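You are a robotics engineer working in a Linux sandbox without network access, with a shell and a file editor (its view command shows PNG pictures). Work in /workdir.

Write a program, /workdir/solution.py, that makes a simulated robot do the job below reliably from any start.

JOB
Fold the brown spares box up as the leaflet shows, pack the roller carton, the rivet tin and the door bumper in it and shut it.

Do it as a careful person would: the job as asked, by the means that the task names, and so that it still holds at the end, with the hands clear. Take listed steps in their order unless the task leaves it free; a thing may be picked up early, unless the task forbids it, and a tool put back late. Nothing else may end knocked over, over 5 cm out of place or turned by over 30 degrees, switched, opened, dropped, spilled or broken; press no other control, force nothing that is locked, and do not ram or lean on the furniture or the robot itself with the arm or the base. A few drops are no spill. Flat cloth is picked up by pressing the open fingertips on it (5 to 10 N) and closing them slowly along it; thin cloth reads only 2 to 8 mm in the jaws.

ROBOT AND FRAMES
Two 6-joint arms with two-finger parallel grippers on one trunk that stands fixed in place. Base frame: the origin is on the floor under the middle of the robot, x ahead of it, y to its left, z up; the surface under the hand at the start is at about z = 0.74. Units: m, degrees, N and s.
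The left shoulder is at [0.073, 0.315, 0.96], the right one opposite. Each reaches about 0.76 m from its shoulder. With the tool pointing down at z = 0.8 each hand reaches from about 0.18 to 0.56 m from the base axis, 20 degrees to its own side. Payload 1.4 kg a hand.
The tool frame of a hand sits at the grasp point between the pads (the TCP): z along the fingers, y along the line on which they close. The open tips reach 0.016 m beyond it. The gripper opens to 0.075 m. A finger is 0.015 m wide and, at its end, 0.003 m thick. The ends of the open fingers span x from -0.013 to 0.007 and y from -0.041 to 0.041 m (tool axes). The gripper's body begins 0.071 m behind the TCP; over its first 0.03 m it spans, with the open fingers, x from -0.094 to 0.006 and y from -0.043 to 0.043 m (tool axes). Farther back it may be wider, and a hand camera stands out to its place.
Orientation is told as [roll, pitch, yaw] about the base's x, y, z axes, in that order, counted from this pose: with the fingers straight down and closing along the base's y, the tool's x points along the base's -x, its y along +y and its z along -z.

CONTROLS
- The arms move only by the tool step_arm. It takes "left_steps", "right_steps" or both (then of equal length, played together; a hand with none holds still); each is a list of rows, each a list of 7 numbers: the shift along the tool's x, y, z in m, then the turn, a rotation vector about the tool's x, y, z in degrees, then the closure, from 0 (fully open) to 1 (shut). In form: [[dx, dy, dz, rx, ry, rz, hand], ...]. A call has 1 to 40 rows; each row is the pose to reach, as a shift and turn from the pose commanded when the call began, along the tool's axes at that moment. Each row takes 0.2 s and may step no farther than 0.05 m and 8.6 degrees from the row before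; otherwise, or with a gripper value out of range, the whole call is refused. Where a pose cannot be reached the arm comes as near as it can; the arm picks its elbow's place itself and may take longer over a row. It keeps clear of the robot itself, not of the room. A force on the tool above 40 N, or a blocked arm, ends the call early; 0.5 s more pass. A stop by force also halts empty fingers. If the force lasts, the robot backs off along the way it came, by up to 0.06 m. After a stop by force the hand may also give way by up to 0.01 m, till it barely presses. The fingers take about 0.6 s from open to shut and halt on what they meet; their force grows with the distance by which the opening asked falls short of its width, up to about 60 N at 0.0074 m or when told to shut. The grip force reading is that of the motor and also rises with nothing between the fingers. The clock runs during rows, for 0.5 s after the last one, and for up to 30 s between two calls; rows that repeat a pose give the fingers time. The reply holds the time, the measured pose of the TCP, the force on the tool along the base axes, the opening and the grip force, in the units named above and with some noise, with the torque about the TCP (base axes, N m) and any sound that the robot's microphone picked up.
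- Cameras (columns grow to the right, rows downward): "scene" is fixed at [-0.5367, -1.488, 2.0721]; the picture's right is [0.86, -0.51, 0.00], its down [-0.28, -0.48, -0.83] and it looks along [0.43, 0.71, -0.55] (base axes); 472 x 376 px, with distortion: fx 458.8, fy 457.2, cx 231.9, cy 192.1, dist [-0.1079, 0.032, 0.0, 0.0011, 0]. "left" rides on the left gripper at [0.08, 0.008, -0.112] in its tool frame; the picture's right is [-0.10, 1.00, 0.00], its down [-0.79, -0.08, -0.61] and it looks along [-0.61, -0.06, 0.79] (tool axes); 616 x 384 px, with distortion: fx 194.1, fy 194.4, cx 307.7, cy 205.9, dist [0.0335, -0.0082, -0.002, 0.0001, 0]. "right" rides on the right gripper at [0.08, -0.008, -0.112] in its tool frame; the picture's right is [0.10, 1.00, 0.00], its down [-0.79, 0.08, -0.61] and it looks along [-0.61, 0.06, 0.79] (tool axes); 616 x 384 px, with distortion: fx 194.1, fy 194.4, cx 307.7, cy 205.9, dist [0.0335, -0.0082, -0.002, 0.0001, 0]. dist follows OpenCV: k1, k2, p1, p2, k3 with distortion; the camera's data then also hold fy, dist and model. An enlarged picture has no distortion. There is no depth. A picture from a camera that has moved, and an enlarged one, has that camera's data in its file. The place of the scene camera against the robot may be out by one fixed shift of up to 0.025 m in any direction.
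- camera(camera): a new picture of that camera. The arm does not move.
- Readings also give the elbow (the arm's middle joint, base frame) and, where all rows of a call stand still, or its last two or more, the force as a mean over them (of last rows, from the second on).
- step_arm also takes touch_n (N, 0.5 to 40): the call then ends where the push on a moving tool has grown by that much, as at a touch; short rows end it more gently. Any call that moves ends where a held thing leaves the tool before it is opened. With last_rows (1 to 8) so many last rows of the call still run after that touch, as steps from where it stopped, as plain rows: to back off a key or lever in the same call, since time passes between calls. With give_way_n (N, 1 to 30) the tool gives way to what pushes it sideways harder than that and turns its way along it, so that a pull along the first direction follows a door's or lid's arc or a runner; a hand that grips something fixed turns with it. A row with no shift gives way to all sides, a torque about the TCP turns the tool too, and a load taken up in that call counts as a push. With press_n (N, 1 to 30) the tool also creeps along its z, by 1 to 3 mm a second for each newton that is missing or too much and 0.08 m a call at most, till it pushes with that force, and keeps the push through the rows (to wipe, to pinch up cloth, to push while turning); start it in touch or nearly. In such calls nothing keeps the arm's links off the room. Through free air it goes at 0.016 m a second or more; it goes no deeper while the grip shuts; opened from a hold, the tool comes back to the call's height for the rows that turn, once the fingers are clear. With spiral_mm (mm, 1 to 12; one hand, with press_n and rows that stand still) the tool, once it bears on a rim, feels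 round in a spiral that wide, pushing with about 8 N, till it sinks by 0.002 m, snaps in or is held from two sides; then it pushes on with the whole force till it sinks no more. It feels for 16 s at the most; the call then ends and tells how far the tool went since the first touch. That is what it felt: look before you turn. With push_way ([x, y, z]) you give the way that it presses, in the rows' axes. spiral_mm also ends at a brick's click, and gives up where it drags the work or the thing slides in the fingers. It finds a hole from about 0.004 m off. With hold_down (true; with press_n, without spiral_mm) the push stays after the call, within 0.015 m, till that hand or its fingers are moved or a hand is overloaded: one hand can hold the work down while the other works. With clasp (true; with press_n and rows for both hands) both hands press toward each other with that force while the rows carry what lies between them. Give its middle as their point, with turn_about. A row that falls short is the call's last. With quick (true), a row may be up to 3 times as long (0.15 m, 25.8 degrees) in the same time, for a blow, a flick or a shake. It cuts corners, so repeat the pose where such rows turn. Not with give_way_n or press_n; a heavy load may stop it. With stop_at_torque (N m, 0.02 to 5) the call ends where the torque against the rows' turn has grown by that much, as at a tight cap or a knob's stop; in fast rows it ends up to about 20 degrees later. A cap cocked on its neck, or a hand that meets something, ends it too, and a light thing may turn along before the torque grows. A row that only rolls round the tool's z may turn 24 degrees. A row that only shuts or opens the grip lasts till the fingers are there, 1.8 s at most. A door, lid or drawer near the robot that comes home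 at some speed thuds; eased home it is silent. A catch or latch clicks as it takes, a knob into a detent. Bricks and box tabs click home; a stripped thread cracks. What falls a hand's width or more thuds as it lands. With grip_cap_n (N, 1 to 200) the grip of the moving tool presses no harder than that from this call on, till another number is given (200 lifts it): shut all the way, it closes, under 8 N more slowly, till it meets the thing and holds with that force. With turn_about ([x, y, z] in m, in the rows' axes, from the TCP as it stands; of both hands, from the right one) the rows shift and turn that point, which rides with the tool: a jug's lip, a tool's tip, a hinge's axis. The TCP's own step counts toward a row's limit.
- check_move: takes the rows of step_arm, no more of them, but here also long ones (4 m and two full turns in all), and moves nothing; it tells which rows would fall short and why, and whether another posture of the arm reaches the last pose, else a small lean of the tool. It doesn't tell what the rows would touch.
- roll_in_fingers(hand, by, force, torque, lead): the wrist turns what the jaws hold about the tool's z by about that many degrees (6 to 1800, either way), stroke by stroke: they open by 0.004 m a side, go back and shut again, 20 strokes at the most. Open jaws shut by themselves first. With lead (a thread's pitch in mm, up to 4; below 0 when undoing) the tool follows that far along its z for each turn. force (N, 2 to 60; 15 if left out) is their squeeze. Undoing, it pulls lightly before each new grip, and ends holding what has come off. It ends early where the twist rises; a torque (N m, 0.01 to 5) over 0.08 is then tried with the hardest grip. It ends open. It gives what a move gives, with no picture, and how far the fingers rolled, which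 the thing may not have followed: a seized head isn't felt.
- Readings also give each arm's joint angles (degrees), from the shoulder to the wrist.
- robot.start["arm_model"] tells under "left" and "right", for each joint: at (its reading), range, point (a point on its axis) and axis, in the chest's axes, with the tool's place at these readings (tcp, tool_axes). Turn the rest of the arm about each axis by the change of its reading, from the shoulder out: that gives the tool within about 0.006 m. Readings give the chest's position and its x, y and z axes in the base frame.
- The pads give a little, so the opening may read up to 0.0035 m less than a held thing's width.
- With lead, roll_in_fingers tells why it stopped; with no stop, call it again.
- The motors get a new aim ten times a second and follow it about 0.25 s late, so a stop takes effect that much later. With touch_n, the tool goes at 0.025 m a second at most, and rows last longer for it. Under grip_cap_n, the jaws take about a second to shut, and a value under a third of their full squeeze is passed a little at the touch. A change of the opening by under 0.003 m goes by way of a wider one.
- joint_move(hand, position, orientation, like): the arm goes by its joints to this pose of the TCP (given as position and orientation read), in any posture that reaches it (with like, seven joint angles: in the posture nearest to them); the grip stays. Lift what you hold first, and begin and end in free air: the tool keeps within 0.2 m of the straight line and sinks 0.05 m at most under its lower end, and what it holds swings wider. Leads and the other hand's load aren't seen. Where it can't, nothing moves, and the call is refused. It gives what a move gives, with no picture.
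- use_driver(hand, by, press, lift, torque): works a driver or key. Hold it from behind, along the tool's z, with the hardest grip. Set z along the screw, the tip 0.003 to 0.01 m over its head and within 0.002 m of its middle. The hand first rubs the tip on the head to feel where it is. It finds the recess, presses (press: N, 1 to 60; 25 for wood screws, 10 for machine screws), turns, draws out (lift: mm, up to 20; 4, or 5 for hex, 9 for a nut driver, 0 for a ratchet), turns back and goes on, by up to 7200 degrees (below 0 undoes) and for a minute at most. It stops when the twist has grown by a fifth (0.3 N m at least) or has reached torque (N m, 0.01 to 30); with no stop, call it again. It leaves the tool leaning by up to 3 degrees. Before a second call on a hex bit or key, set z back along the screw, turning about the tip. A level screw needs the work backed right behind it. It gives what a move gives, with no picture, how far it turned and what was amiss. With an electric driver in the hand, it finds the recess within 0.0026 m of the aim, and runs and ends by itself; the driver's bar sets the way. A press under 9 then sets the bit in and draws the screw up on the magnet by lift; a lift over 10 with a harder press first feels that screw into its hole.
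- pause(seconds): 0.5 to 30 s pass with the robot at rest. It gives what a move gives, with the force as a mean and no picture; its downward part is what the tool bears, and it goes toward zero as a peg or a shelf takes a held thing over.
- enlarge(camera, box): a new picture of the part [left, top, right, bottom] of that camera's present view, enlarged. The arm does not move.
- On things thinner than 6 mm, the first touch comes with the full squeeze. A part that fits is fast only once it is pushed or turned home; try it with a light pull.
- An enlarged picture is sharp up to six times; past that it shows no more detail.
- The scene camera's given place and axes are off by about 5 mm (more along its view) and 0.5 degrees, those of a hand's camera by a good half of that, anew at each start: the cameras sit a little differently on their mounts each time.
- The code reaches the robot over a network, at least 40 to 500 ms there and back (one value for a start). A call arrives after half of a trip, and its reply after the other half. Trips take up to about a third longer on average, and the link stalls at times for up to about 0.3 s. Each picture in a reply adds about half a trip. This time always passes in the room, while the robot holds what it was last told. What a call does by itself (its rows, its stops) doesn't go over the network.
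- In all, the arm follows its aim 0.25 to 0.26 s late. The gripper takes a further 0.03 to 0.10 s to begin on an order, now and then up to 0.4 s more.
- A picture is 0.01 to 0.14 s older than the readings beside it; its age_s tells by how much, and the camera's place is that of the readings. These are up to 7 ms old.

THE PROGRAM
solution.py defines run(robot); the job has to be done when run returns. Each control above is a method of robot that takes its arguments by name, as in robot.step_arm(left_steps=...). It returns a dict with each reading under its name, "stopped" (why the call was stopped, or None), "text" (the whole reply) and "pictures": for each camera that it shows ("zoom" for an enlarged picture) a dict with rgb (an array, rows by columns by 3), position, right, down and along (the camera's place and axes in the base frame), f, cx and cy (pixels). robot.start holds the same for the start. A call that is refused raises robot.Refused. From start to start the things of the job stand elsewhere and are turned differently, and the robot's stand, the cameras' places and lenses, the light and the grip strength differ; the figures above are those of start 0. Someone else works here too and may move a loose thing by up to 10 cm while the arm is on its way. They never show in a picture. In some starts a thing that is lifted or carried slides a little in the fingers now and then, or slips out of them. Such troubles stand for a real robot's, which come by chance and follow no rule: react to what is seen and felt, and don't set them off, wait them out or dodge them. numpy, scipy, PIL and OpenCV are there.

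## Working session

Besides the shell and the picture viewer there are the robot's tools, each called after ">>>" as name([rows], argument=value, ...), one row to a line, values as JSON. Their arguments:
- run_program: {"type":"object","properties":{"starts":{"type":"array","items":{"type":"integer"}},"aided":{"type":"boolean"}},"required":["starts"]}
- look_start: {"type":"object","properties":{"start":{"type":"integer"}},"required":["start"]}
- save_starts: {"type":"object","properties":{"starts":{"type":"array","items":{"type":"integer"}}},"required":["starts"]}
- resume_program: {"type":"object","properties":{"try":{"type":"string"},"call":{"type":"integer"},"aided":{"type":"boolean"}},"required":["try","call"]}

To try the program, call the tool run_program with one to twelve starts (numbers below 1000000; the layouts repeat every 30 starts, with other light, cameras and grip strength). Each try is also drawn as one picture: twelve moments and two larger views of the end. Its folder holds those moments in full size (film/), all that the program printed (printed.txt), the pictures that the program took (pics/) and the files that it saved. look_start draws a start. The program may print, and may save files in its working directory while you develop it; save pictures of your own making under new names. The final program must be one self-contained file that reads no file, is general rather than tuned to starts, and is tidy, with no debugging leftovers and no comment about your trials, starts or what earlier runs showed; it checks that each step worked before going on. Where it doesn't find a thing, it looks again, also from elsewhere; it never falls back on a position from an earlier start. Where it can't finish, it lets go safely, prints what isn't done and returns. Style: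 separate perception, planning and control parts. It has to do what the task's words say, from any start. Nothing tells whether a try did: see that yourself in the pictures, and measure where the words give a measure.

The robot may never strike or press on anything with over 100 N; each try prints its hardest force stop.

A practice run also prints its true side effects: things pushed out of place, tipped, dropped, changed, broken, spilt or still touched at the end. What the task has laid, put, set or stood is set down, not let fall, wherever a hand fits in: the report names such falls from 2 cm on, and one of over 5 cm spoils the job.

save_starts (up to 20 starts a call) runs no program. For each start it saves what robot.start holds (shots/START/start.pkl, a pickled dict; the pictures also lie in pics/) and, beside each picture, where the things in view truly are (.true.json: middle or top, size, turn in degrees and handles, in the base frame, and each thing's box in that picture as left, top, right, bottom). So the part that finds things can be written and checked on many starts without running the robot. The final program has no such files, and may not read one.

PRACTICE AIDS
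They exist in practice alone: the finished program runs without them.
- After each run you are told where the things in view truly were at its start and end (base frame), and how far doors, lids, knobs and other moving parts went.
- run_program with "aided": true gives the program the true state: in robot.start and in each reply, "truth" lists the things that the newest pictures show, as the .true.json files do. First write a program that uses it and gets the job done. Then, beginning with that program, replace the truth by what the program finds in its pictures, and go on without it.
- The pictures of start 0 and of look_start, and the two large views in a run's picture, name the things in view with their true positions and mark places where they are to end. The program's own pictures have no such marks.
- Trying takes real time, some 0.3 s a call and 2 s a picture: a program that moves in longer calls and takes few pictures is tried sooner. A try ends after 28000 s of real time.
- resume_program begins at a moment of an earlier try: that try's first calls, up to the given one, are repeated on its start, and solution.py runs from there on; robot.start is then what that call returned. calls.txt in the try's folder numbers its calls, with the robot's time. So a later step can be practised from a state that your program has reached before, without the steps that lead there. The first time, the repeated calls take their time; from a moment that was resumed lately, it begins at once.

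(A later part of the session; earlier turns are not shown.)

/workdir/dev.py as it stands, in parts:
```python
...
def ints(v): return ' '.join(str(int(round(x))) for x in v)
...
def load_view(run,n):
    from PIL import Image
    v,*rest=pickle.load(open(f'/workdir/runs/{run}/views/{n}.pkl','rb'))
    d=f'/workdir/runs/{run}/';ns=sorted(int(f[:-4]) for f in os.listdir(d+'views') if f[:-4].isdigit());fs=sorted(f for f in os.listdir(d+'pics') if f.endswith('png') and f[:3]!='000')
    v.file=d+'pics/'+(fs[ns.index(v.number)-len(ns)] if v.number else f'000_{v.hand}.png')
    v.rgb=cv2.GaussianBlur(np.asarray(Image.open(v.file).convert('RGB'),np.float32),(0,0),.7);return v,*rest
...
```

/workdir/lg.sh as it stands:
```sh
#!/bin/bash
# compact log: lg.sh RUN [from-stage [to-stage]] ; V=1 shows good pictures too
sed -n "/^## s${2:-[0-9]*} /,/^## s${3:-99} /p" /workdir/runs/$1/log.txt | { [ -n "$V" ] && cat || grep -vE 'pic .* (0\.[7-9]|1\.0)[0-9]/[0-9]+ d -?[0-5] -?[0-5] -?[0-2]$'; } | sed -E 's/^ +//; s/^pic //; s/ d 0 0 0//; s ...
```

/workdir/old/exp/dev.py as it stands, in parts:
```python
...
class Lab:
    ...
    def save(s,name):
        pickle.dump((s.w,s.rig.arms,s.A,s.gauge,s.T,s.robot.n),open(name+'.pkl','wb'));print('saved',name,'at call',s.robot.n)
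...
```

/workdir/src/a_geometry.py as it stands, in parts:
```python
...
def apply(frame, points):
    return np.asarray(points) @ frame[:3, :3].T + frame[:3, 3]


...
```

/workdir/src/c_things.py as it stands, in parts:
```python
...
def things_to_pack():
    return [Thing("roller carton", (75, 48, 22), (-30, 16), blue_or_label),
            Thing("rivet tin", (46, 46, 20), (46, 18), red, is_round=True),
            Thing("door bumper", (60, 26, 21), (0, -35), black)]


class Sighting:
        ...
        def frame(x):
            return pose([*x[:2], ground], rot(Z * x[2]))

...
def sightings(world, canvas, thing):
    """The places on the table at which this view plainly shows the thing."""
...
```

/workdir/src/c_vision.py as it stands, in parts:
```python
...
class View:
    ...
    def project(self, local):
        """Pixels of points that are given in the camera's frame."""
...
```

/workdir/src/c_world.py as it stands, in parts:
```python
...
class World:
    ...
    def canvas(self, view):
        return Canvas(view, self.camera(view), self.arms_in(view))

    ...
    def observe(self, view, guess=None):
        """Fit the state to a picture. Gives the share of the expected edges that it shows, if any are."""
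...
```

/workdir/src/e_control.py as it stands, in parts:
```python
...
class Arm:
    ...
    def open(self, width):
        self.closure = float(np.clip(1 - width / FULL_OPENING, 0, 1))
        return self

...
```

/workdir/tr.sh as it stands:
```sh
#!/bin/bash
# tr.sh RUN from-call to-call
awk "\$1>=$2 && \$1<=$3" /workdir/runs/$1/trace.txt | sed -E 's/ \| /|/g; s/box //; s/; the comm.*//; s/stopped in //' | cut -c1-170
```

>>> run_program(starts=[24,14,3,9], aided=true)

```text
start 24: the program ran to its end; ended at 324 s after 153 calls; force stops 0; side effects: none; picture: runs/063_start24/film.png
truly, at the start (base frame, m): brown spares box middle [0.443, 0.001, 0.741], turned -176.0 degrees; roller carton middle [0.434, 0.289, 0.751], turned -118.0 degrees; brown spares box inside top [0.443, 0.0, 0.743], turned -176.0 degrees; rivet tin middle [0.554, 0.323, 0.75], turned -109.0 degrees; door bumper middle [0.408, -0.417, 0.75], turned 85.0 degrees; brown spares box right front ear middle [0.319, 0.096, 0.741], turned to -0.0 degrees (shut 90.0, open 0.0); brown spares box wall top middle [0.435, 0.134, 0.741], turned to -0.0 degrees (shut 90.0, open 0.0); brown spares box inner wall middle [0.433, 0.164, 0.741], turned to -0.0 degrees (shut 90.0, open 0.0); brown spares box front wall middle [0.437, 0.104, 0.741], turned to -0.0 degrees (shut 90.0, open 0.0); brown spares box right side middle [0.325, -0.006, 0.741], turned to 0.0 degrees (shut 90.0, open 0.0); brown spares box right back ear middle [0.332, -0.109, 0.741], turned to 0.0 degrees (shut 90.0, open 0.0); brown spares box right lid wing middle [0.35, -0.21, 0.741], turned to 0.0 degrees (shut 90.0, open 0.0); brown spares box back wall middle [0.45, -0.102, 0.741], turned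 to -0.0 degrees (shut 90.0, open 0.0); brown spares box left front ear middle [0.554, 0.111, 0.741], turned to -0.0 degrees (shut 90.0, open 0.0); brown spares box lid middle [0.457, -0.2, 0.741], turned to 0.0 degrees (shut 90.0, open 0.0); brown spares box left side middle [0.561, 0.009, 0.741], turned to 0.0 degrees (shut 90.0, open 0.0)
truly, at the end (base frame, m): brown spares box middle [0.372, -0.021, 0.741], turned 180.0 degrees; roller carton middle [0.434, 0.289, 0.751], turned -118.0 degrees; brown spares box inside top [0.372, -0.023, 0.743], turned 180.0 degrees; rivet tin middle [0.554, 0.323, 0.75], turned -109.0 degrees; door bumper middle [0.375, 0.384, 0.75], turned -1.0 degrees; brown spares box lid flap middle [0.369, -0.316, 0.742], turned to 0.2 degrees (shut 90.0, open 0.0); brown spares box lid middle [0.37, -0.223, 0.741], turned to -0.0 degrees (shut 90.0, open 0.0); brown spares box right lid wing middle [0.263, -0.225, 0.742], turned to 0.1 degrees (shut 90.0, open 0.0); brown spares box inner wall middle [0.373, 0.141, 0.747], turned to 10.1 degrees (shut 90.0, open 0.0); brown spares box left lid wing middle [0.477, -0.227, 0.742], turned to 0.1 degrees (shut 90.0, open 0.0); brown spares box back wall middle [0.371, -0.125, 0.741], turned to 0.0 degrees (shut 90.0, open 0.0); brown spares box wall top middle [0.373, 0.112, 0.742], turned to 1.2 degrees (shut 90.0, open 0.0); brown spares box right back ear middle [0.253, -0.123, 0.742], turned to 0.0 degrees (shut 90.0, open 0.0); brown spares box left back ear middle [0.467, -0.125, 0.768], turned to -1.2 degrees (shut 90.0, open 0.0); brown spares box front wall middle [0.372, 0.082, 0.742], turned to 0.0 degrees (shut 90.0, open 0.0); brown spares box right front ear middle [0.254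, 0.082, 0.742], turned to 0.0 degrees (shut 90.0, open 0.0)
truly, parts that move: brown spares box right front ear turns from 90 (shut) to 0 (open) degrees: -0 at the start, -0 to -0 on the way, 0 at the end; brown spares box wall top turns from 90 (shut) to 0 (open) degrees: -0 at the start, -0 to 9.8 on the way, 1.2 at the end; brown spares box inner wall turns from 90 (shut) to 0 (open) degrees: -0 at the start, -0 to 29.8 on the way, 10.1 at the end; brown spares box front wall turns from 90 (shut) to 0 (open) degrees: -0 at the start, -0.2 to 0.2 on the way, 0 at the end; brown spares box right side turns from 90 (shut) to 0 (open) degrees: 0 at the start, 0 to 0 on the way, 0 at the end; brown spares box right back ear turns from 90 (shut) to 0 (open) degrees: 0 at the start, 0 to 0 on the way, 0 at the end; brown spares box right lid wing turns from 90 (shut) to 0 (open) degrees: 0 at the start, 0 to 0.1 on the way, 0.1 at the end; brown spares box back wall turns from 90 (shut) to 0 (open) degrees: -0 at the start, -0.1 to 0.1 on the way, 0 at the end
lifting the edge of the side-: sliding the box did not work
STOPPED at 4 fold the sides lifting the edge of the side-

start 14: the program ran to its end; ended at 416 s after 173 calls; force stops 1, the hardest at 40 N; side effects: none; picture: runs/063_start14/film.png
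truly, at the start (base frame, m): brown spares box middle [0.346, -0.064, 0.741], turned -168.0 degrees; roller carton middle [0.268, 0.272, 0.751], turned -161.0 degrees; brown spares box inside top [0.347, -0.065, 0.743], turned -168.0 degrees; rivet tin middle [0.545, 0.264, 0.75], turned -122.0 degrees; door bumper middle [0.304, -0.447, 0.75], turned -24.0 degrees; brown spares box back wall middle [0.367, -0.165, 0.741], turned to -0.0 degrees (shut 90.0, open 0.0); brown spares box lid middle [0.387, -0.261, 0.741], turned to 0.0 degrees (shut 90.0, open 0.0); brown spares box right back ear middle [0.252, -0.188, 0.741], turned to 0.0 degrees (shut 90.0, open 0.0); brown spares box left back ear middle [0.483, -0.14, 0.741], turned to 0.0 degrees (shut 90.0, open 0.0); brown spares box right lid wing middle [0.283, -0.286, 0.741], turned to 0.0 degrees (shut 90.0, open 0.0); brown spares box left lid wing middle [0.493, -0.242, 0.741], turned to 0.0 degrees (shut 90.0, open 0.0); brown spares box right side middle [0.231, -0.087, 0.741], turned to 0.0 degrees (shut 90.0, open 0.0); brown spares box left side middle [0.462, -0.04, 0.741], turned to 0.0 degrees (shut 90.0, open 0.0); leaflet middle [0.605, -0.095, 0.885], turned -91.0 degrees; brown spares box inner wall middle [0.314, 0.096, 0.741], turned to -0.0 degrees (shut 90.0, open 0.0); brown spares box wall top middle [0.32, 0.067, 0.741], turned to -0.0 degrees (shut 90.0, open 0.0)
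truly, at the end (base frame, m): brown spares box middle [0.359, -0.018, 0.742], turned 180.0 degrees; roller carton middle [0.268, 0.272, 0.751], turned -161.0 degrees; brown spares box inside top [0.359, -0.02, 0.743], turned 180.0 degrees; rivet tin middle [0.545, 0.264, 0.75], turned -122.0 degrees; door bumper middle [0.423, 0.308, 0.75], turned 91.0 degrees; brown spares box lid flap middle [0.358, -0.313, 0.742], turned to 0.4 degrees (shut 90.0, open 0.0); brown spares box lid middle [0.358, -0.219, 0.741], turned to 0.1 degrees (shut 90.0, open 0.0); brown spares box right lid wing middle [0.251, -0.222, 0.742], turned to 0.3 degrees (shut 90.0, open 0.0); brown spares box inner wall middle [0.359, 0.144, 0.748], turned to 8.5 degrees (shut 90.0, open 0.0); brown spares box left lid wing middle [0.465, -0.223, 0.742], turned to 0.2 degrees (shut 90.0, open 0.0); brown spares box right back ear middle [0.291, -0.092, 0.773], turned to 88.1 degrees (shut 90.0, open 0.0); brown spares box back wall middle [0.358, -0.121, 0.742], turned to -0.2 degrees (shut 90.0, open 0.0); brown spares box wall top middle [0.359, 0.115, 0.742], turned to 3.4 degrees (shut 90.0, open 0.0); brown spares box right front ear middle [0.269, 0.084, 0.769], turned to 13.7 degrees (shut 90.0, open 0.0); brown spares box left back ear middle [0.426, -0.093, 0.773], turned to 87.7 degrees (shut 90.0, open 0.0); brown spares box front wall middle [0.359, 0.085, 0.742], turned to 0.2 degrees (shut 90.0, open 0.0)
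truly, parts that move: brown spares box back wall turns from 90 (shut) to 0 (open) degrees: -0 at the start, -1.6 to 0.3 on the way, -0.2 at the end; brown spares box lid turns from 90 (shut) to 0 (open) degrees: 0 at the start, -0.1 to 1.2 on the way, 0.1 at the end; brown spares box right back ear turns from 90 (shut) to 0 (open) degrees: 0 at the start, -1.7 to 151.2 on the way, 88.1 at the end; brown spares box left back ear turns from 90 (shut) to 0 (open) degrees: 0 at the start, -2.8 to 150.7 on the way, 87.7 at the end; brown spares box right lid wing turns from 90 (shut) to 0 (open) degrees: 0 at the start, 0 to 0.4 on the way, 0.3 at the end; brown spares box left lid wing turns from 90 (shut) to 0 (open) degrees: 0 at the start, 0 to 0.2 on the way, 0.2 at the end; brown spares box right side turns from 90 (shut) to 0 (open) degrees: 0 at the start, 0 to 135.2 on the way, 79.5 at the end; brown spares box left side turns from 90 (shut) to 0 (open) degrees: 0 at the start, 0 to 135.9 on the way, 79.3 at the end
folding the front ear-: a move was cut short (stopped in row 11 (right hand): the force on the tool passed its limit at 40 N (the readings are from after the stop); the commanded pose is now the measured one)
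STOPPED at 8 fold the ears folding the front ear-

start 3: the program ran to its end; ended at 202 s after 95 calls; force stops 0; side effects: none; picture: runs/063_start3/film.png
truly, at the start (base frame, m): brown spares box middle [0.413, 0.033, 0.741], turned 161.0 degrees; roller carton middle [0.375, 0.374, 0.751], turned -55.0 degrees; brown spares box inside top [0.412, 0.032, 0.743], turned 161.0 degrees; rivet tin middle [0.466, 0.381, 0.75], turned -113.0 degrees; door bumper middle [0.359, -0.356, 0.75], turned -88.0 degrees; brown spares box right back ear middle [0.268, -0.026, 0.741], turned to 0.0 degrees (shut 90.0, open 0.0); brown spares box right lid wing middle [0.245, -0.126, 0.741], turned to 0.0 degrees (shut 90.0, open 0.0); brown spares box right front ear middle [0.334, 0.168, 0.741], turned to -0.0 degrees (shut 90.0, open 0.0); brown spares box back wall middle [0.379, -0.065, 0.741], turned to -0.0 degrees (shut 90.0, open 0.0); brown spares box lid middle [0.348, -0.157, 0.741], turned to -0.0 degrees (shut 90.0, open 0.0); brown spares box right side middle [0.301, 0.071, 0.741], turned to 0.0 degrees (shut 90.0, open 0.0); brown spares box inner wall middle [0.465, 0.187, 0.741], turned to -0.0 degrees (shut 90.0, open 0.0); brown spares box wall top middle [0.456, 0.159, 0.741], turned to -0.0 degrees (shut 90.0, open 0.0); brown spares box lid flap middle [0.317, -0.246, 0.741], turned to 0.0 degrees (shut 90.0, open 0.0); brown spares box front wall middle [0.446, 0.131, 0.741], turned to -0.0 degrees (shut 90.0, open 0.0); brown spares box left lid wing middle [0.448, -0.195, 0.741], turned to 0.0 degrees (shut 90.0, open 0.0)
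truly, at the end (base frame, m): brown spares box middle [0.412, 0.032, 0.741], turned 161.0 degrees; roller carton middle [0.375, 0.374, 0.751], turned -55.0 degrees; brown spares box inside top [0.412, 0.03, 0.743], turned 161.0 degrees; rivet tin middle [0.466, 0.381, 0.75], turned -113.0 degrees; door bumper middle [0.351, -0.005, 0.753], turned 161.0 degrees; brown spares box lid flap middle [0.318, -0.247, 0.741], turned to 0.0 degrees (shut 90.0, open 0.0); brown spares box right front ear middle [0.333, 0.167, 0.742], turned to -0.0 degrees (shut 90.0, open 0.0); brown spares box lid middle [0.348, -0.159, 0.742], turned to -0.0 degrees (shut 90.0, open 0.0); brown spares box left lid wing middle [0.448, -0.196, 0.742], turned to -0.0 degrees (shut 90.0, open 0.0); brown spares box inner wall middle [0.464, 0.186, 0.742], turned to -0.0 degrees (shut 90.0, open 0.0); brown spares box wall top middle [0.455, 0.158, 0.742], turned to -0.0 degrees (shut 90.0, open 0.0); brown spares box right lid wing middle [0.245, -0.127, 0.742], turned to 0.0 degrees (shut 90.0, open 0.0); brown spares box front wall middle [0.445, 0.13, 0.742], turned to 0.0 degrees (shut 90.0, open 0.0); brown spares box right side middle [0.3, 0.07, 0.742], turned to 0.0 degrees (shut 90.0, open 0.0); brown spares box back wall middle [0.379, -0.066, 0.742], turned to 0.0 degrees (shut 90.0, open 0.0); brown spares box left back ear middle [0.491, -0.103, 0.742], turned to 0.0 degrees (shut 90.0, open 0.0)
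truly, parts that move: brown spares box right back ear turns from 90 (shut) to 0 (open) degrees: 0 at the start, 0 to 0 on the way, 0 at the end; brown spares box right lid wing turns from 90 (shut) to 0 (open) degrees: 0 at the start, 0 to 0 on the way, 0 at the end; brown spares box right front ear turns from 90 (shut) to 0 (open) degrees: -0 at the start, -0 to -0 on the way, -0 at the end; brown spares box back wall turns from 90 (shut) to 0 (open) degrees: -0 at the start, -0 to -0 on the way, 0 at the end; brown spares box lid turns from 90 (shut) to 0 (open) degrees: -0 at the start, -0 to -0 on the way, -0 at the end; brown spares box right side turns from 90 (shut) to 0 (open) degrees: 0 at the start, 0 to 0 on the way, 0 at the end; brown spares box inner wall turns from 90 (shut) to 0 (open) degrees: -0 at the start, -0 to -0 on the way, -0 at the end; brown spares box wall top turns from 90 (shut) to 0 (open) degrees: -0 at the start, -0 to -0 on the way, -0 at the end
   strain [-0.6  1.6 -1.7  0.5 -0.1 -0.5]
   strain [ 0.1  0.5 -1.7  0.8 -0.2  0.4]
moving the door bumper aside: the grip missed
moving the door bumper aside: it is not in sight
STOPPED at 1 clear room for folding moving the door bumper aside

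start 9: the program ran to its end; ended at 521 s after 210 calls; force stops 0; side effects: none; picture: runs/063_start9/film.png
truly, at the start (base frame, m): brown spares box middle [0.462, 0.027, 0.741], turned 170.0 degrees; roller carton middle [0.416, 0.302, 0.751], turned 56.0 degrees; brown spares box inside top [0.462, 0.025, 0.743], turned 170.0 degrees; rivet tin middle [0.606, 0.315, 0.75], turned -170.0 degrees; door bumper middle [0.403, -0.436, 0.75], turned -160.0 degrees; brown spares box right back ear middle [0.328, -0.054, 0.741], turned to 0.0 degrees (shut 90.0, open 0.0); brown spares box right front ear middle [0.364, 0.148, 0.741], turned to -0.0 degrees (shut 90.0, open 0.0); brown spares box right lid wing middle [0.32, -0.156, 0.741], turned to 0.0 degrees (shut 90.0, open 0.0); brown spares box back wall middle [0.444, -0.075, 0.741], turned to -0.0 degrees (shut 90.0, open 0.0); brown spares box lid middle [0.427, -0.172, 0.741], turned to 0.0 degrees (shut 90.0, open 0.0); brown spares box right side middle [0.346, 0.047, 0.741], turned to 0.0 degrees (shut 90.0, open 0.0); brown spares box inner wall middle [0.491, 0.187, 0.741], turned to -0.0 degrees (shut 90.0, open 0.0); brown spares box wall top middle [0.485, 0.158, 0.741], turned to -0.0 degrees (shut 90.0, open 0.0); brown spares box front wall middle [0.48, 0.128, 0.741], turned to -0.0 degrees (shut 90.0, open 0.0); brown spares box lid flap middle [0.41, -0.263, 0.741], turned to 0.0 degrees (shut 90.0, open 0.0); brown spares box left lid wing middle [0.532, -0.194, 0.741], turned to 0.0 degrees (shut 90.0, open 0.0)
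truly, at the end (base frame, m): brown spares box middle [0.378, 0.0, 0.741], turned 179.0 degrees; roller carton middle [0.416, 0.302, 0.751], turned 56.0 degrees; brown spares box inside top [0.378, -0.002, 0.743], turned 179.0 degrees; rivet tin middle [0.606, 0.315, 0.75], turned -170.0 degrees; door bumper middle [0.516, 0.298, 0.75], turned -90.0 degrees; brown spares box lid flap middle [0.373, -0.295, 0.742], turned to 1.3 degrees (shut 90.0, open 0.0); brown spares box lid middle [0.374, -0.202, 0.742], turned to -0.2 degrees (shut 90.0, open 0.0); brown spares box right lid wing middle [0.267, -0.203, 0.742], turned to 0.2 degrees (shut 90.0, open 0.0); brown spares box wall top middle [0.38, 0.108, 0.787], turned to 35.2 degrees (shut 90.0, open 0.0); brown spares box inner wall middle [0.38, 0.086, 0.805], turned to 59.9 degrees (shut 90.0, open 0.0); brown spares box left lid wing middle [0.482, -0.207, 0.742], turned to 0.2 degrees (shut 90.0, open 0.0); brown spares box right front ear middle [0.311, 0.08, 0.773], turned to 79.3 degrees (shut 90.0, open 0.0); brown spares box front wall middle [0.38, 0.092, 0.763], turned to 53.1 degrees (shut 90.0, open 0.0); brown spares box right back ear middle [0.309, -0.074, 0.773], turned to 87.0 degrees (shut 90.0, open 0.0); brown spares box back wall middle [0.376, -0.104, 0.742], turned to 0.2 degrees (shut 90.0, open 0.0); brown spares box left back ear middle [0.444, -0.077, 0.772], turned to 85.4 degrees (shut 90.0, open 0.0)
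truly, parts that move: brown spares box right back ear turns from 90 (shut) to 0 (open) degrees: 0 at the start, -0.2 to 150.8 on the way, 87 at the end; brown spares box right front ear turns from 90 (shut) to 0 (open) degrees: -0 at the start, -0.2 to 134.4 on the way, 79.3 at the end; brown spares box right lid wing turns from 90 (shut) to 0 (open) degrees: 0 at the start, 0 to 0.2 on the way, 0.2 at the end; brown spares box back wall turns from 90 (shut) to 0 (open) degrees: -0 at the start, -1.6 to 3.2 on the way, 0.2 at the end; brown spares box lid turns from 90 (shut) to 0 (open) degrees: 0 at the start, -0.5 to 0.6 on the way, -0.2 at the end; brown spares box right side turns from 90 (shut) to 0 (open) degrees: 0 at the start, 0 to 133.5 on the way, 78.9 at the end; brown spares box inner wall turns from 90 (shut) to 0 (open) degrees: -0 at the start, -0 to 111.1 on the way, 59.9 at the end; brown spares box wall top turns from 90 (shut) to 0 (open) degrees: -0 at the start, -0 to 74.4 on the way, 35.2 at the end
moving the door bumper aside: the door bumper is not where it was
   resumed after stopped in row 20 (left hand): the held thing left the tool; the commanded pose is now the measured one
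STOPPED at 9 lock the front wall locking the front wall
```

```bash
cd /workdir; grep -E "load|Cpu" /tmp/top.txt; for s in 24 14 3 9; do echo "== $s"; ./lg.sh 063_start$s 2; done
```

```text
top - 09:48:10 up  6:31,  0 users,  load average: 0.53, 0.49, 0.32
%Cpu(s):  4.8 us,  0.0 sy,  0.0 ni, 92.9 id,  2.4 wa,  0.0 hi,  0.0 si,  0.0 st 
top - 09:51:30 up  6:34,  0 users,  load average: 0.28, 0.38, 0.30
%Cpu(s): 17.5 us,  2.5 sy,  0.0 ni, 77.5 id,  2.5 wa,  0.0 hi,  0.0 si,  0.0 st 
top - 09:54:50 up  6:38,  0 users,  load average: 0.30, 0.30, 0.28
%Cpu(s):  0.0 us,  2.4 sy,  0.0 ni, 97.6 id,  0.0 wa,  0.0 hi,  0.0 si,  0.0 st 
== 24
## s2 call 54;# lifting edge of inner 54 t128;# sliding box 54 t128;box 374 -18 2 err 0 0 0.1 
s3 call 70;# folding side+ 70 t163;# lifting edge of side+ 70 t163;# sliding box 70 t163;box 368 -20 1 err 1 0 -0.1 inner=4/10;box 369 -21 -0 err 3 1 0.2 inner=5/10 side+=79/80
s4 call 97;# folding side- 97 t226;# lifting edge of side- 97 t226;# sliding box 97 t226;box 369 -21 -0 err 1 1 -0.0 inner=5/10;# sliding box 108 t244;box 371 -21 -0 err 1 0 -0.1 ;# sliding box 119 t259;box 371 -21 -0 err 1 1 -0.0 ;# sliding box 130 t274;box 372 -21 -0 err 1 1 -0.1 ;!! lifting edge of side-: sliding box did not work;box 372 -21 -1 err 0 0 0.1 side-=-1/0;roller carton 437 284 ov 0.84 sh 0.85 err 3 -5 -0;rivet tin 553 317 ov 0.89 sh 0.89 err -1 -6 0;door bumper 374 380 ov 0.82 sh 0.82* err -1 -4 5;!! STOPPED at 4 fold sides lifting edge of side-;
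== 14
## s2 call 53;# lifting edge of inner 53 t117;# sliding box 53 t117;box 351 -20 2 err 1 0 -0.0 
s3 call 69;# folding side+ 69 t151;# lifting edge of side+ 69 t151;box 352 -20 2 err 4 1 0.4 side+=79/80
s4 call 86;# folding side- 86 t201;# lifting edge of side- 86 t201;# sliding box 86 t201;box 377 -14 0 err 1 1 -0.0 ;box 374 -13 0 err 3 0 0.3 side-=77/80
s5 call 114;# folding back ear+ 114 t264;# sliding box 114 t264;box 355 -13 1 err 1 1 0.0 ;128 r 0.62/155;box 355 -13 1 err 3 2 0.1 back ear+=88/88
s6 call 134;# folding back ear- 134 t308;box 355 -13 1 err 1 1 -0.1 back ear-=89/88
s7 call 144;# folding front ear+ 144 t337;box 355 -13 1 err 2 1 0.2 front ear+=81/78
s8 call 154;# folding front ear- 154 t367;!! folding front ear-: a move was cut short (stopped in row 11 (right hand): force on tool passed its limit at 40 N (the readings are from after stop); commanded pose is now measured one);box 359 -18 -0 err 2 1 0.2 front ear-=15/14;roller carton 269 271 ov 0.86 sh 0.86 err 1 -1 2;rivet tin 545 261 ov 0.88 sh 0.88 err 0 -3 0;door bumper 422 301 ov 0.89 sh 0.89* err -1 -7 -2;!! STOPPED at 8 fold ears folding front ear-;
== 3

== 9
## s2 call 62;# lifting edge of inner 62 t130;# sliding box 62 t130;box 384 -12 -1 err 1 2 -0.0 ;# sliding box 72 t150;box 375 -17 0 err 1 1 -0.1 
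s3 call 89;# folding side+ 89 t178;# lifting edge of side+ 89 t178;106 r 0.65/101 d 1 0 0;box 374 -16 -1 err 3 2 0.5 side+=79/80
s4 call 106;# folding side- 106 t223;# lifting edge of side- 106 t223;# sliding box 106 t223;box 395 -18 0 err 1 1 0.0 ;box 395 -16 -1 err 2 2 0.2 side-=76/78
s5 call 134;# folding back ear+ 134 t281;# sliding box 134 t281;box 380 -18 -1 err 1 1 0.2 ;148 r 0.60/161 d 0 2 0;box 379 -18 -1 err 2 1 0.2 back ear+=86/86
s6 call 154;# folding back ear- 154 t328;box 379 -19 -1 err 2 2 0.2 back ear-=86/88
s7 call 164;# folding front ear+ 164 t357;box 379 -19 -1 err 2 1 0.3 front ear+=81/78
s8 call 174;# folding front ear- 174 t387;box 377 -18 -1 err 1 1 0.2 front ear-=80/78
s9 call 183;# locking front wall 183 t414;199 l 0.01/101 d 1 0 0;200 r 0.17/155 d -1 1 0;fit False box 378 3 -1 err 1 -18 0.7 front=90/87 top=80/35 inner=99/96;box 378 0 -1 err 1 0 0.1 front=51/53 top=55/35 inner=40/60 front ear+=89/81 front ear-=90/79;roller carton 416 301 ov 0.93 sh 0.93 err 0 -1 0;rivet tin 605 314 ov 0.88 sh 0.88 err -1 -1 0;door bumper 513 293 ov 0.77 sh 0.77 err -3 -5 6;!! STOPPED at 9 lock front wall locking front wall;
```

```bash
cd /workdir; ./tr.sh 063_start24 102 116; echo; ./tr.sh 063_start14 155 162; echo; V=1 ./lg.sh 063_start3 0 2 | cut -c 500-; ./tr.sh 063_start3 40 56 | cut -c1-60; echo; ./tr.sh 063_start9 184 199; ./lg.sh 063_start9 1 2
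```

```text
102 l -1 1 -3 op 0 ln 15|r -1 -196 -3 op 0 ln -10|369 -21 -0 err 2 0 -0.1|0 1 10 0 0 0 80 -1 -1 0 0 0 0 0 
103 l 5 1 5 op 0 ln 14|r 2 -195 4 op 0 ln -9|369 -21 -0 err 2 0 -0.1|0 1 10 0 0 0 80 -1 -1 0 0 0 0 0 
104 l 4 2 4 op 0 ln 14|r 1 -196 3 op 0 ln -10|369 -21 -0 err 4 1 -0.6|0 1 10 0 0 0 80 -1 -1 0 0 0 0 0 
105 l 4 2 4 op 0 ln 13|r 1 -196 3 op 0 ln -10|369 -21 -0 err 4 1 -0.8|0 1 10 0 0 0 80 -1 -1 0 0 0 0 0 
106 l -1 1 79 op 0 ln 13|r -5 -194 80 op 0 ln -10|369 -21 -0 err 4 2 -0.8|0 1 10 0 0 0 80 -1 -1 0 0 0 0 0 
109 l 1 0 72 op 0 ln 15|369 -21 -0 err 1 1 -0.0|0 1 10 0 0 0 80 -1 -1 0 0 0 0 0 
110 r 1 -195 74 op 0 ln -10|369 -21 -0 err 1 1 -0.0|0 1 10 0 0 0 80 -1 -1 0 0 0 0 0 
113 l -2 2 -4 op 0 ln 15|r -2 -196 -3 op 0 ln -10|369 -21 -0 err 2 0 -0.1|0 1 10 0 0 0 80 -1 -1 0 0 0 0 0 
114 l 4 2 4 op 0 ln 14|r 1 -195 3 op 0 ln -9|369 -21 -0 err 2 0 -0.1|0 1 10 0 0 0 80 -1 -1 0 0 0 0 0 
115 l 3 2 3 op 0 ln 14|r 0 -196 3 op 0 ln -10|369 -21 -0 err 3 1 -0.7|0 1 10 0 0 0 80 -1 -1 0 0 0 0 0 
116 l 4 3 3 op 0 ln 14|r 0 -196 3 op 0 ln -10|371 -21 -0 err 0 1 -0.7|0 1 10 0 0 0 80 -1 -1 0 0 0 0 0 

155 l -121 122 73 op 45 ln 12|355 -13 1 err 2 1 0.2|0 3 8 0 0 0 79 78 88 0 79 -1 88 0 
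158 r -4 -168 -7 op 0 ln -14|355 -13 1 err 2 1 0.2|0 3 8 0 0 0 79 78 88 0 79 -1 88 0 
159 l -70 108 28 op 2 ln 12|353 -13 1 err 3 0 -0.2|0 3 8 0 0 0 79 78 88 0 80 31 88 0 row 11 (right hand): the force on the tool passed its limit at 40 N (the readings are
160 353 -13 1 err 3 0 -0.2|0 3 8 0 0 0 79 78 88 0 80 31 88 0 
161 353 -13 1 err 3 0 -0.2|0 3 8 0 0 0 79 78 88 0 80 31 88 0 
162 l -84 119 118 op 18 ln 11|358 -16 -0 err -2 3 1.1|0 3 8 0 0 0 79 78 88 0 80 14 88 0 

 0.83/143 d -1 0 1;40 r 0.95/279 d -1 -1 0;39 l 0.97/266 d -1 0 0;36 r 0.99/295 d 0 2 0;35 l 0.94/238 d 1 -1 0;box 413 33 -19 err -2 0 -0.3 ;roller carton 372 372 ov 0.87 sh 0.91* err -3 -2 -1;rivet tin 468 377 ov 0.91 sh 0.92 err 2 -4 0;door bumper 354 -354 ov 0.78 sh 0.78* err -5 2 0;room 205 730 580 -460 485 -290 175;gauge [-2.   0.3  0. ] [-0.   0.  -0.3]
n 465 379 ov 0.93 sh 0.75 err -1 -2 0;# moving door bumper aside 73 t154;!! moving door bumper aside: it is not in sight;81 r 0.93/278 d -2 -1 0;80 l 0.98/266 d -1 0 0;77 r 0.96/285 d 1 1 0;76 l 0.91/234 d 0 -1 1;box 412 32 -19 err 0 0 0.0 ;roller carton 371 371 ov 0.86 sh 0.90* err -4 -3 -1;rivet tin 467 377 ov 0.92 sh 0.92 err 1 -4 0;!! STOPPED at 1 clear room for folding moving door bumper aside;
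41 l -171 233 221 op 75 ln -0|413 34 -19 err 0 0 0.0|0 0 0 0
42 r 69 -403 51 op 75 ln 0|413 34 -19 err 0 0 0.0|0 0 0 0 0 
44 r 74 -391 -3 op 25 ln 0|413 34 -19 err 0 0 0.1|0 0 0 0 0 
45 r -70 -26 5 op 25 ln 0|413 34 -19 err 0 0 0.1|0 0 0 0 0 0
46 r -50 -53 6 op 25 ln 0|413 34 -19 err 0 0 0.1|0 0 0 0 0 0
47 r -51 -53 92 op 37 ln -0|413 34 -19 err 0 0 0.1|0 0 0 0 0
49 r 29 -358 229 op 75 ln -2|413 33 -19 err 0 0 0.2|0 0 0 0 
50 l -63 -81 46 op 75 ln 0|413 33 -19 err 0 0 0.1|0 0 0 0 0 
52 l -49 -53 5 op 25 ln 0|412 32 -19 err 0 1 -0.0|0 0 0 0 0 
53 l -47 -54 92 op 41 ln 0|412 32 -19 err 0 1 -0.0|0 0 0 0 0
54 l -212 261 251 op 75 ln 0|412 32 -19 err 0 1 -0.0|0 0 0 0
55 r 23 -378 246 op 75 ln 1|412 32 -19 err 0 1 -0.0|0 0 0 0 

184 l 2 207 32 op 0 ln 45|377 -18 -1 err 1 1 0.2|0 4 7 -1 0 0 79 78 86 0 79 78 88 0 
185 r -13 -25 73 op 0 ln -22|377 -18 -1 err 2 1 0.2|0 4 7 -1 0 0 79 78 86 0 79 78 88 0 
188 r -14 -36 -7 op 0 ln -21|377 -18 -1 err 3 3 0.2|0 4 7 0 0 0 79 78 86 0 79 78 88 0 
189 l -1 54 70 op 50 ln 12|r -8 -31 3 op 0 ln -22|377 -18 -1 err 3 3 0.2|95 36 24 0 0 0 75 110 86 0 75 110 88 0 
190 r -59 -73 44 op 2 ln 1|377 -18 -0 err 2 3 -0.2|90 45 23 0 0 0 88 90 86 0 77 104 86 0 
191 r -49 -76 24 op 2 ln 1|376 -18 -1 err 3 3 0.2|90 46 23 0 0 0 88 90 86 0 92 90 87 0 
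192 l 0 62 32 op 32 ln 10|r -50 -72 31 op 2 ln 0|376 -18 -0 err 3 3 0.1|90 70 64 0 0 0 88 90 86 0 92 90 88 0 row 20 (left hand): the held thing left the tool
193 377 -18 -0 err 2 3 -0.0|90 70 64 0 0 0 88 90 86 0 92 90 88 0 
194 377 -18 -0 err 2 3 -0.0|90 70 71 0 0 0 88 90 86 0 92 90 88 0 
195 r -38 -174 119 op 0 ln -16|377 -18 -0 err 3 3 0.0|90 70 71 0 0 0 88 90 86 0 88 90 88 0 
196 l 0 73 28 op 25 ln -20|378 -25 -0 err 1 9 0.1|90 74 94 3 0 0 88 91 86 0 88 91 88 0 
197 l 2 80 19 op 19 ln -19|378 -26 0 err 1 11 -0.7|90 69 111 0 0 0 88 90 86 0 88 90 87 0 
198 l -1 59 94 op 45 ln 1|378 3 -1 err 1 -18 0.7|87 36 96 -2 0 0 86 89 86 0 86 89 87 0 
## s1 call 38;# moving door bumper aside 38 t59;door bumper 406 -437 ov 0.83 sh 0.83 err 3 -1 0;door bumper 408 -10 ov 0.79 sh 0.78 err 3 0 -2;# moving door bumper aside 46 t92;door bumper 408 -9 ov 0.80 sh 0.80 err 3 1 2;!! moving door bumper aside: door bumper is not where it was;box 462 27 -10 err 0 1 0.1 ;roller carton 416 299 ov 0.92 sh 0.92 err 0 -3 0;rivet tin 604 313 ov 0.88 sh 0.88 err -2 -2 0;door bumper 517 294 ov 0.77 sh 0.77 err 1 -4 2
s2 call 62;
```

```bash
cd /workdir && sed -n 1,105p src/c_things.py; V=1 ./lg.sh 063_start3 1 2 | cut -c1-520; grep -E "bumper|carton|tin" runs/06[23]_*/log.txt | grep " ov " | sed -E 's/.*(carton|tin|bumper).* ov ([0-9.]+) sh ([0-9.]+)(\*?).*/\1 \4/' | sort | uniq -c
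```

```text
from c_world import *  # build: drop


class Room:
    """The bounds of the blue table and the place of the leaflet that leans back on it."""

    LEAFLET_LEAN = 20
    CELL = 5 * MM

    def __init__(self, world, views):
        tables, feet = [], []
        for view in views:
            chart = Chart(view, world.camera(view), (0.1, -0.9), (0.8, 1.6), self.CELL)
            colour = table_colour(chart.rgb[40:90, 100:240][chart.seen[40:90, 100:240]])
            light, tint = chart.rgb.mean(-1) / colour.mean(), warmth(chart.rgb) - warmth(colour)
            table = chart.seen & (np.abs(tint) < 0.035) & (light > 0.55)
            paper = chart.seen & (tint > 0.06) & (brownness(chart.rgb) < 0.4) & (light > 0.9)
            ends = table[:-6] & table[1:-5] & table[2:-4] & paper[4:-2] & paper[5:-1] & paper[6:]
            tables.append(cv2.erode(table.astype(np.uint8), np.ones((3, 3), np.uint8)))
            feet.append(chart.places[3:-3][ends])
        under_box = (np.abs(apply(inverse(world.box), chart.places) + 65 * MM * Y) < mm(150, 270, 9)).all(-1)
        table, xs, ys = np.any(tables, 0) | under_box, chart.places[:, 0, 0], chart.places[0, :, 1]
        self.right, self.left = self._run(ys, table[xs > 0.3].sum(0) > 12)
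        self.near, self.far = self._run(xs, (table & ~under_box)[:, (ys > self.right) & (ys < self.left)].sum(1) > 20)
        feet = np.vstack(feet)
        feet = feet[(feet[:, 0] > self.near + 0.25) & (feet[:, 0] < self.far - 0.06)]
        feet = feet[(feet[:, 1] > self.right + 0.04) & (feet[:, 1] < self.left - 0.04)]
        self.foot, self.span = self.far, (self.right, self.left)
        if len(feet) > 20:
            self.foot = np.percentile(feet[:, 0], 20)
            self.span = np.percentile(feet[np.abs(feet[:, 0] - self.foot) < 0.025, 1], [0.5, 99.5])

    @staticmethod
    def _run(places, covered):
        """The ends of the longest stretch of covered places."""
        if not covered.any():
            raise Trouble("the table is not in sight")
        stretch = np.cumsum(~covered)
        longest = places[covered & (stretch == np.bincount(stretch[covered]).argmax())]
        return longest[0] - Room.CELL, longest[-1] + Room.CELL

    def on_table(self, place, margin):
        return (self.near + margin < place[0] < self.far - margin
                and self.right + margin < place[1] < self.left - margin)

    def gaps(self, balls):
        """To the leaflet, the wall and whatever may stand on the neighbouring tables."""
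        x, y, height = balls[:, 0], balls[:, 1], balls[:, 2] - TABLE_Z
        leaflet = np.max([(self.foot - x) * cos(self.LEAFLET_LEAN) + height * sin(self.LEAFLET_LEAN),
                          self.span[0] - y, y - self.span[1]], 0)
        neighbours = np.maximum(np.minimum(self.left - y, y - self.right) + 0.05, height - 0.13)
        return np.min([leaflet, neighbours, self.far - x], 0) - balls[:, 3]


class Thing:
    """Something to pack. Its frame lies under its middle, with x along its longer side."""

    def __init__(self, name, size, slot, coloured, is_round=False):
        self.name, self.size, self.slot = name, mm(*size), mm(*slot, 0) + Z * BOARD
        self.coloured, self.is_round = coloured, is_round
        self.rests = [self.size] if is_round else [self.size, self.size[[0, 2, 1]]]
        self.frame, self.packed = None, False

    def corners(self, frame, size):
        """The corners of its coloured part; of a tin that is the lid."""
        if self.is_round:
            turns = np.arange(0, 360, 20)
            shape = [(cos(turn) / 2, sin(turn) / 2, z) for turn in turns for z in (0.8, 1)]
        else:
            shape = list(itertools.product((-0.5, 0.5), (-0.5, 0.5), (0, 1)))
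        return apply(frame, np.array(shape) * size)

    def balls(self, frame):
        radius = min(self.size) / 2
        spans = [np.linspace(-1, 1, 4) * (side / 2 - 0.7 * radius) for side in self.size[:2]]
        return carried(frame, np.array([[x, y, z, radius] for x in spans[0] for y in spans[1]
                                        for z in {radius, self.size[2] - radius}]))

    def in_slot(self, box):
        shift, turn = difference(box @ pose(self.slot), self.frame)
        return shift < 12 * MM and (self.is_round or abs(wrap(turn, 180)) < 20)

    def gaps(self, balls):
        block = np.array([[-0.5, -0.5, 0], [0.5, 0.5, 1]]) * self.size
        return gaps_to_block(carried(inverse(self.frame), balls), block)


def blue_or_label(canvas):
    blue = warmth(canvas.rgb) < -0.2
    beside = cv2.dilate(blue.astype(np.uint8), np.ones((61, 61), np.uint8)) > 0
    return blue | beside & (np.abs(warmth(canvas.rgb)) < 0.045) & (canvas.light > 1.05)


def red(canvas):
    return redness(canvas.rgb) > 0.16


def black(canvas):
    return (canvas.light < 0.42) & (np.abs(warmth(canvas.rgb)) < 0.1)


def things_to_pack():
    return [Thing("roller carton", (75, 48, 22), (-30, 16), blue_or_label),
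            Thing("rivet tin", (46, 46, 20), (46, 18), red, is_round=True),
            Thing("door bumper", (60, 26, 21), (0, -35), black)]
## s1 call 40;# moving door bumper aside 40 t66;43 r 0.97/37 d -3 0 0;door bumper 361 -356 ov 0.74 sh 0.74 err 2 0 -2;48 r 0.95/290 d 1 0 -2;door bumper 348 -2 ov 0.76 sh 0.77* err -3 2 -1;# moving door bumper aside 48 t98;51 l 0.92/282 d 0 2 0;door bumper 354 -4 ov 0.76 sh 0.78* err 3 0 1;!! moving door bumper aside: grip missed;61 r 0.93/278 d 0 -1 1;60 l 0.97/265;57 r 0.97/306 d 1 1 0;56 l 0.95/236 d 1 -1 0;box 412 32 -19 err 0 0 0.1 ;roller carton 371 373 ov 0.86 sh 0.90* err -4 -1 -1;rivet tin 465 379 ov 0.93 
     24 bumper 
     23 bumper *
     23 carton 
      4 carton *
     27 tin 
```

```bash
cd /workdir && sed -n 106,160p src/c_things.py; sed -n '/^class Canvas/,$p' src/c_vision.py; cat > t_thing.py <<'E'
"""t_thing.py INDEX run:n ... -> crops around the true thing, with mask"""
from dev import *
from PIL import Image
k=int(sys.argv[1]);out=[]
for a in sys.argv[2:]:
    run,n=a.split(':');v,T,A,things,g,w=load_view(run,n);w.observe(v);th=things_to_pack()[k];c=w.canvas(v);t=things[th.name]
    u=v.project(apply(c.back@g,[t['centre']]))[0].astype(int);raw=np.asarray(Image.open(v.file).convert('RGB'));m=th.coloured(c)&c.open
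    crop=lambda im:cv2.resize(np.pad(im,((60,60),(60,60),(0,0)))[u[1]:u[1]+120,u[0]:u[0]+120],(240,240))
    out.append(np.vstack([crop(raw),crop(np.dstack([m*255,c.open*90,np.clip(c.light*200,0,255)]).astype(np.uint8))]))
    print(a,t.get('size'),v.rgb[u[1],u[0]],c.light[u[1],u[0]].round(2),[(round(s.overlap,2),ints((s.frame[:2,3]-apply(g,t['centre'])[:2])*1000),ints(s.size*1000)) for s in sightings(w,c,th)])
Image.fromarray(np.hstack(out)).save('pics/thing.png')
E
python t_thing.py 2 063_start3:43 063_start3:51 063_start3:60 063_start3:61 063_start9:54 063_start24:54
```

```text
class Sighting:
    """Where a thing's shape fits a patch of its colour, and how well."""

    def __init__(self, world, canvas, thing, patch, unknown):
        evidence = np.where(patch, 1, np.where(unknown, 0, -1)).astype(np.float32)
        middle = canvas.on_level(np.argwhere(patch).mean(0)[::-1], TABLE_Z + 0.7 * min(thing.size))
        ground = world.ground(middle)

        def frame(x):
            return pose([*x[:2], ground], rot(Z * x[2]))

        def fit(size, yaw):
            score, x = climb(lambda x: canvas.total(evidence, [thing.corners(frame(x), size)]),
                             [*middle[:2], yaw], (6 * MM, 6 * MM, 16), 3)
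            return score * (1 if size is thing.rests[0] else 0.92), frame(x), size

        fits = [fit(size, yaw) for size in thing.rests for yaw in range(0, 180, 180 if thing.is_round else 60)]
        _, self.frame, self.size = max(fits, key=lambda result: result[0])
        cover = canvas.cover([thing.corners(self.frame, self.size)]) > 0
        self.area = (cover & patch).sum()
        self.overlap = self.area / (cover & ~unknown | patch).sum()
        inside = canvas.view.shows(apply(canvas.back, thing.corners(self.frame, self.size))).mean()
        self.shown = inside * self.area / max(cover.sum(), 1)

    @property
    def merit(self):
        return (self.overlap * self.shown) ** 4 * self.area ** 0.5


def sightings(world, canvas, thing):
    """The places on the table at which this view plainly shows the thing."""
    walls = canvas.cover([apply(world.box @ frame, PANEL_CORNERS[name])
                          for name, frame in fold(world.angles).items() if raised(name, frame)])
    unknown = ~canvas.open | (walls > 0)
    mask = cv2.morphologyEx((thing.coloured(canvas) & canvas.open).astype(np.uint8),
                            cv2.MORPH_CLOSE, np.ones((5, 5), np.uint8))
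    for contour in cv2.findContours(mask, cv2.RETR_EXTERNAL, cv2.CHAIN_APPROX_NONE)[0]:
        middle = canvas.on_level(contour[:, 0].mean(0), TABLE_Z + 0.7 * min(thing.size))
        if cv2.contourArea(contour) < 25 or not world.room.on_table(middle, 0):
            continue
        patch = cv2.drawContours(np.zeros_like(mask), [contour], 0, 1, cv2.FILLED) > 0
        usual = canvas.cover([thing.corners(pose([*middle[:2], TABLE_Z]), thing.rests[0])]).sum()
        if 0.35 * usual < patch.sum() < 2 * usual:
            sighting = Sighting(world, canvas, thing, patch, unknown)
            if sighting.overlap > 0.68 and sighting.shown > 0.55:
                yield sighting
class Canvas:
    """A view without lens distortion, on which shapes are laid to see how well they fit."""

    def __init__(self, view, camera, arms):
        self.view, self.camera, self.back = view, camera, inverse(camera)
        pixels = np.stack(np.meshgrid(*map(np.arange, view.size)), -1)
        self.rays = np.dstack([(pixels - view.centre) / view.focal, np.ones(pixels.shape[:2])])
        self.rgb = view.colours(view.project(self.rays))
        coarse = self.rays[2::4, 2::4]
        hidden = hidden_by(arms, camera[:3, 3], apply(camera, coarse.reshape(-1, 3)), 4 * MM)
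        hidden = cv2.resize(hidden.reshape(coarse.shape[:2]).astype(np.float32), tuple(view.size))
        self.open = view.shows(self.rays) & (hidden == 0)
        self.light = self.rgb.mean(-1) / table_colour(self.rgb[self.open]).mean()

    def pixels(self, local):
        return local[:, :2] / np.maximum(local[:, 2:], 1e-4) * self.view.focal + self.view.centre

    def cover(self, solids):
        """The pixels that these convex solids, each given by its corners, would take up."""
        mask = np.zeros(self.open.shape, np.uint8)
        for corners in solids:
            local = apply(self.back, corners)
            ahead, behind = local[local[:, 2] > 0.01], local[local[:, 2] <= 0.01, None]
            if len(ahead):
                share = (ahead[:, 2:] - 0.01) / (ahead - behind)[..., 2:]
                local = np.vstack([ahead, *(ahead + (behind - ahead) * share)])
                hull = cv2.convexHull(np.round(self.pixels(local) * 16).astype(np.int32))
                cv2.fillConvexPoly(mask, hull, 1, shift=4)
        return mask

    def total(self, evidence, solids):
        mask = self.cover(solids)
        return cv2.mean(evidence, mask)[0] * cv2.countNonZero(mask)

    def on_level(self, pixel, height):
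        """Where the ray through a pixel meets a level plane."""
        way = self.camera[:3, :3] @ self.rays[int(pixel[1]), int(pixel[0])]
        return self.camera[:3, 3] + way * (height - self.camera[2, 3]) / min(way[2], -1e-3)


def climb(score, start, strides, halvings=4):
    """The nearest peak of a score, as its height and its place."""
    place, best = np.array(start, float), score(np.array(start, float))
    for moves in (np.diag(strides) / 2 ** k for k in range(halvings + 1)):
        for _ in range(30):
            tries = place + np.vstack([moves, -moves])
            scores = [score(there) for there in tries]
            if max(scores) <= best:
                break
            place, best = tries[np.argmax(scores)], max(scores)
    return best, place


def _finger_outline():
    edges = [((6, 41.3, 12), (6, 45.0, -9), Y), ((6, 48.7, -19), (6, 62.3, -52), Y),
             ((-12, 37.9, 9), (-40, 39.5, -22), -Y), ((6, 38.5, 15.55), (6, 38.9, 15.55), Z)]
    rows = [np.array([mm(*a) + (mm(*b) - mm(*a)) * share, unit(mm(*b) - mm(*a)), out]) * [1, s, 1]
            for s in (1, -1) for a, b, out in edges
            for share in np.linspace(0, 1, 4 if out is Z else 10)]
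    return np.transpose(rows, (1, 0, 2))


def find_mount(view, told):
    """The camera's true frame on the hand, from the outline of the open fingers."""
    points, along, outward = _finger_outline()

    def mount(x):
        return pose(x[:3] * MM) @ told @ pose(rotation=rot(x[3:]))

    x = np.zeros(6)
    for reach in (12, 6, 3, 3):
        back = inverse(mount(x))
        turn = back[:3, :3].T
        pixels, normal = view.across(apply(back, points), along @ turn, outward @ turn)
        steps = np.arange(-reach - 1, reach + 1.01, 0.25)
        light = view.colours(pixels[:, None] + normal[:, None] * steps[:, None]).mean(-1)
        rise = light[:, 8:] - light[:, :-8]
        found = pixels + normal * steps[rise.argmax(1) + 4, None]
        normal = normal * (rise.max(1) > 10)[:, None]

        def misfit(x):
            gaps = ((view.project(apply(inverse(mount(x)), points)) - found) * normal).sum(1)
            return np.r_[gaps / 0.4, x[:3] / 4, x[3:] / 0.25]

        result = least_squares(misfit, x, loss="soft_l1")
        x = result.x
    agreeing = (np.abs(result.fun[:len(points)]) < 1.5) & normal.any(1)
    return mount(x), agreeing.mean()
063_start3:43 [0.06, 0.026, 0.021] [56.  55.3 49.2] 0.35 [(np.float64(0.74), '2 0', '60 26 21')]
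063_start3:51 [0.06, 0.026, 0.021] [41.1 40.6 35.3] 0.26 [(np.float64(0.76), '3 0', '60 21 26')]
063_start3:60 [0.06, 0.026, 0.021] [55.7 54.2 48.3] 0.34 []
063_start3:61 [0.06, 0.026, 0.021] [50.5 49.  41.9] 0.35 []Traceback (most recent call last):
  File "/workdir/t_thing.py", line 6, in <module>
    run,n=a.split(':');v,T,A,things,g,w=load_view(run,n);w.observe(v);th=things_to_pack()[k];c=w.canvas(v);t=things[th.name]
                                        ~~~~~~~~~^^^^^^^
  File "/workdir/dev.py", line 96, in load_view
    v,*rest=pickle.load(open(f'/workdir/runs/{run}/views/{n}.pkl','rb'))
                        ~~~~^^^^^^^^^^^^^^^^^^^^^^^^^^^^^^^^^^^^^^^^^^^
FileNotFoundError: [Errno 2] No such file or directory: '/workdir/runs/063_start9/views/54.pkl'
```

View /workdir/pics/thing.png

```text
The path /workdir/pics/thing.png does not exist. Please provide a valid path.
```

```bash
cd /workdir && python t_thing.py 2 063_start3:43 063_start3:51 063_start3:60 063_start3:61 063_start9:53 063_start24:54 | tail -2
```

```text
063_start9:53 [0.06, 0.026, 0.021] [57.5 60.9 63.3] 0.46 []
063_start24:54 [0.06, 0.026, 0.021] [56.3 56.5 54. ] 0.39 [(np.float64(0.89), '1 -1', '60 21 26')]
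```

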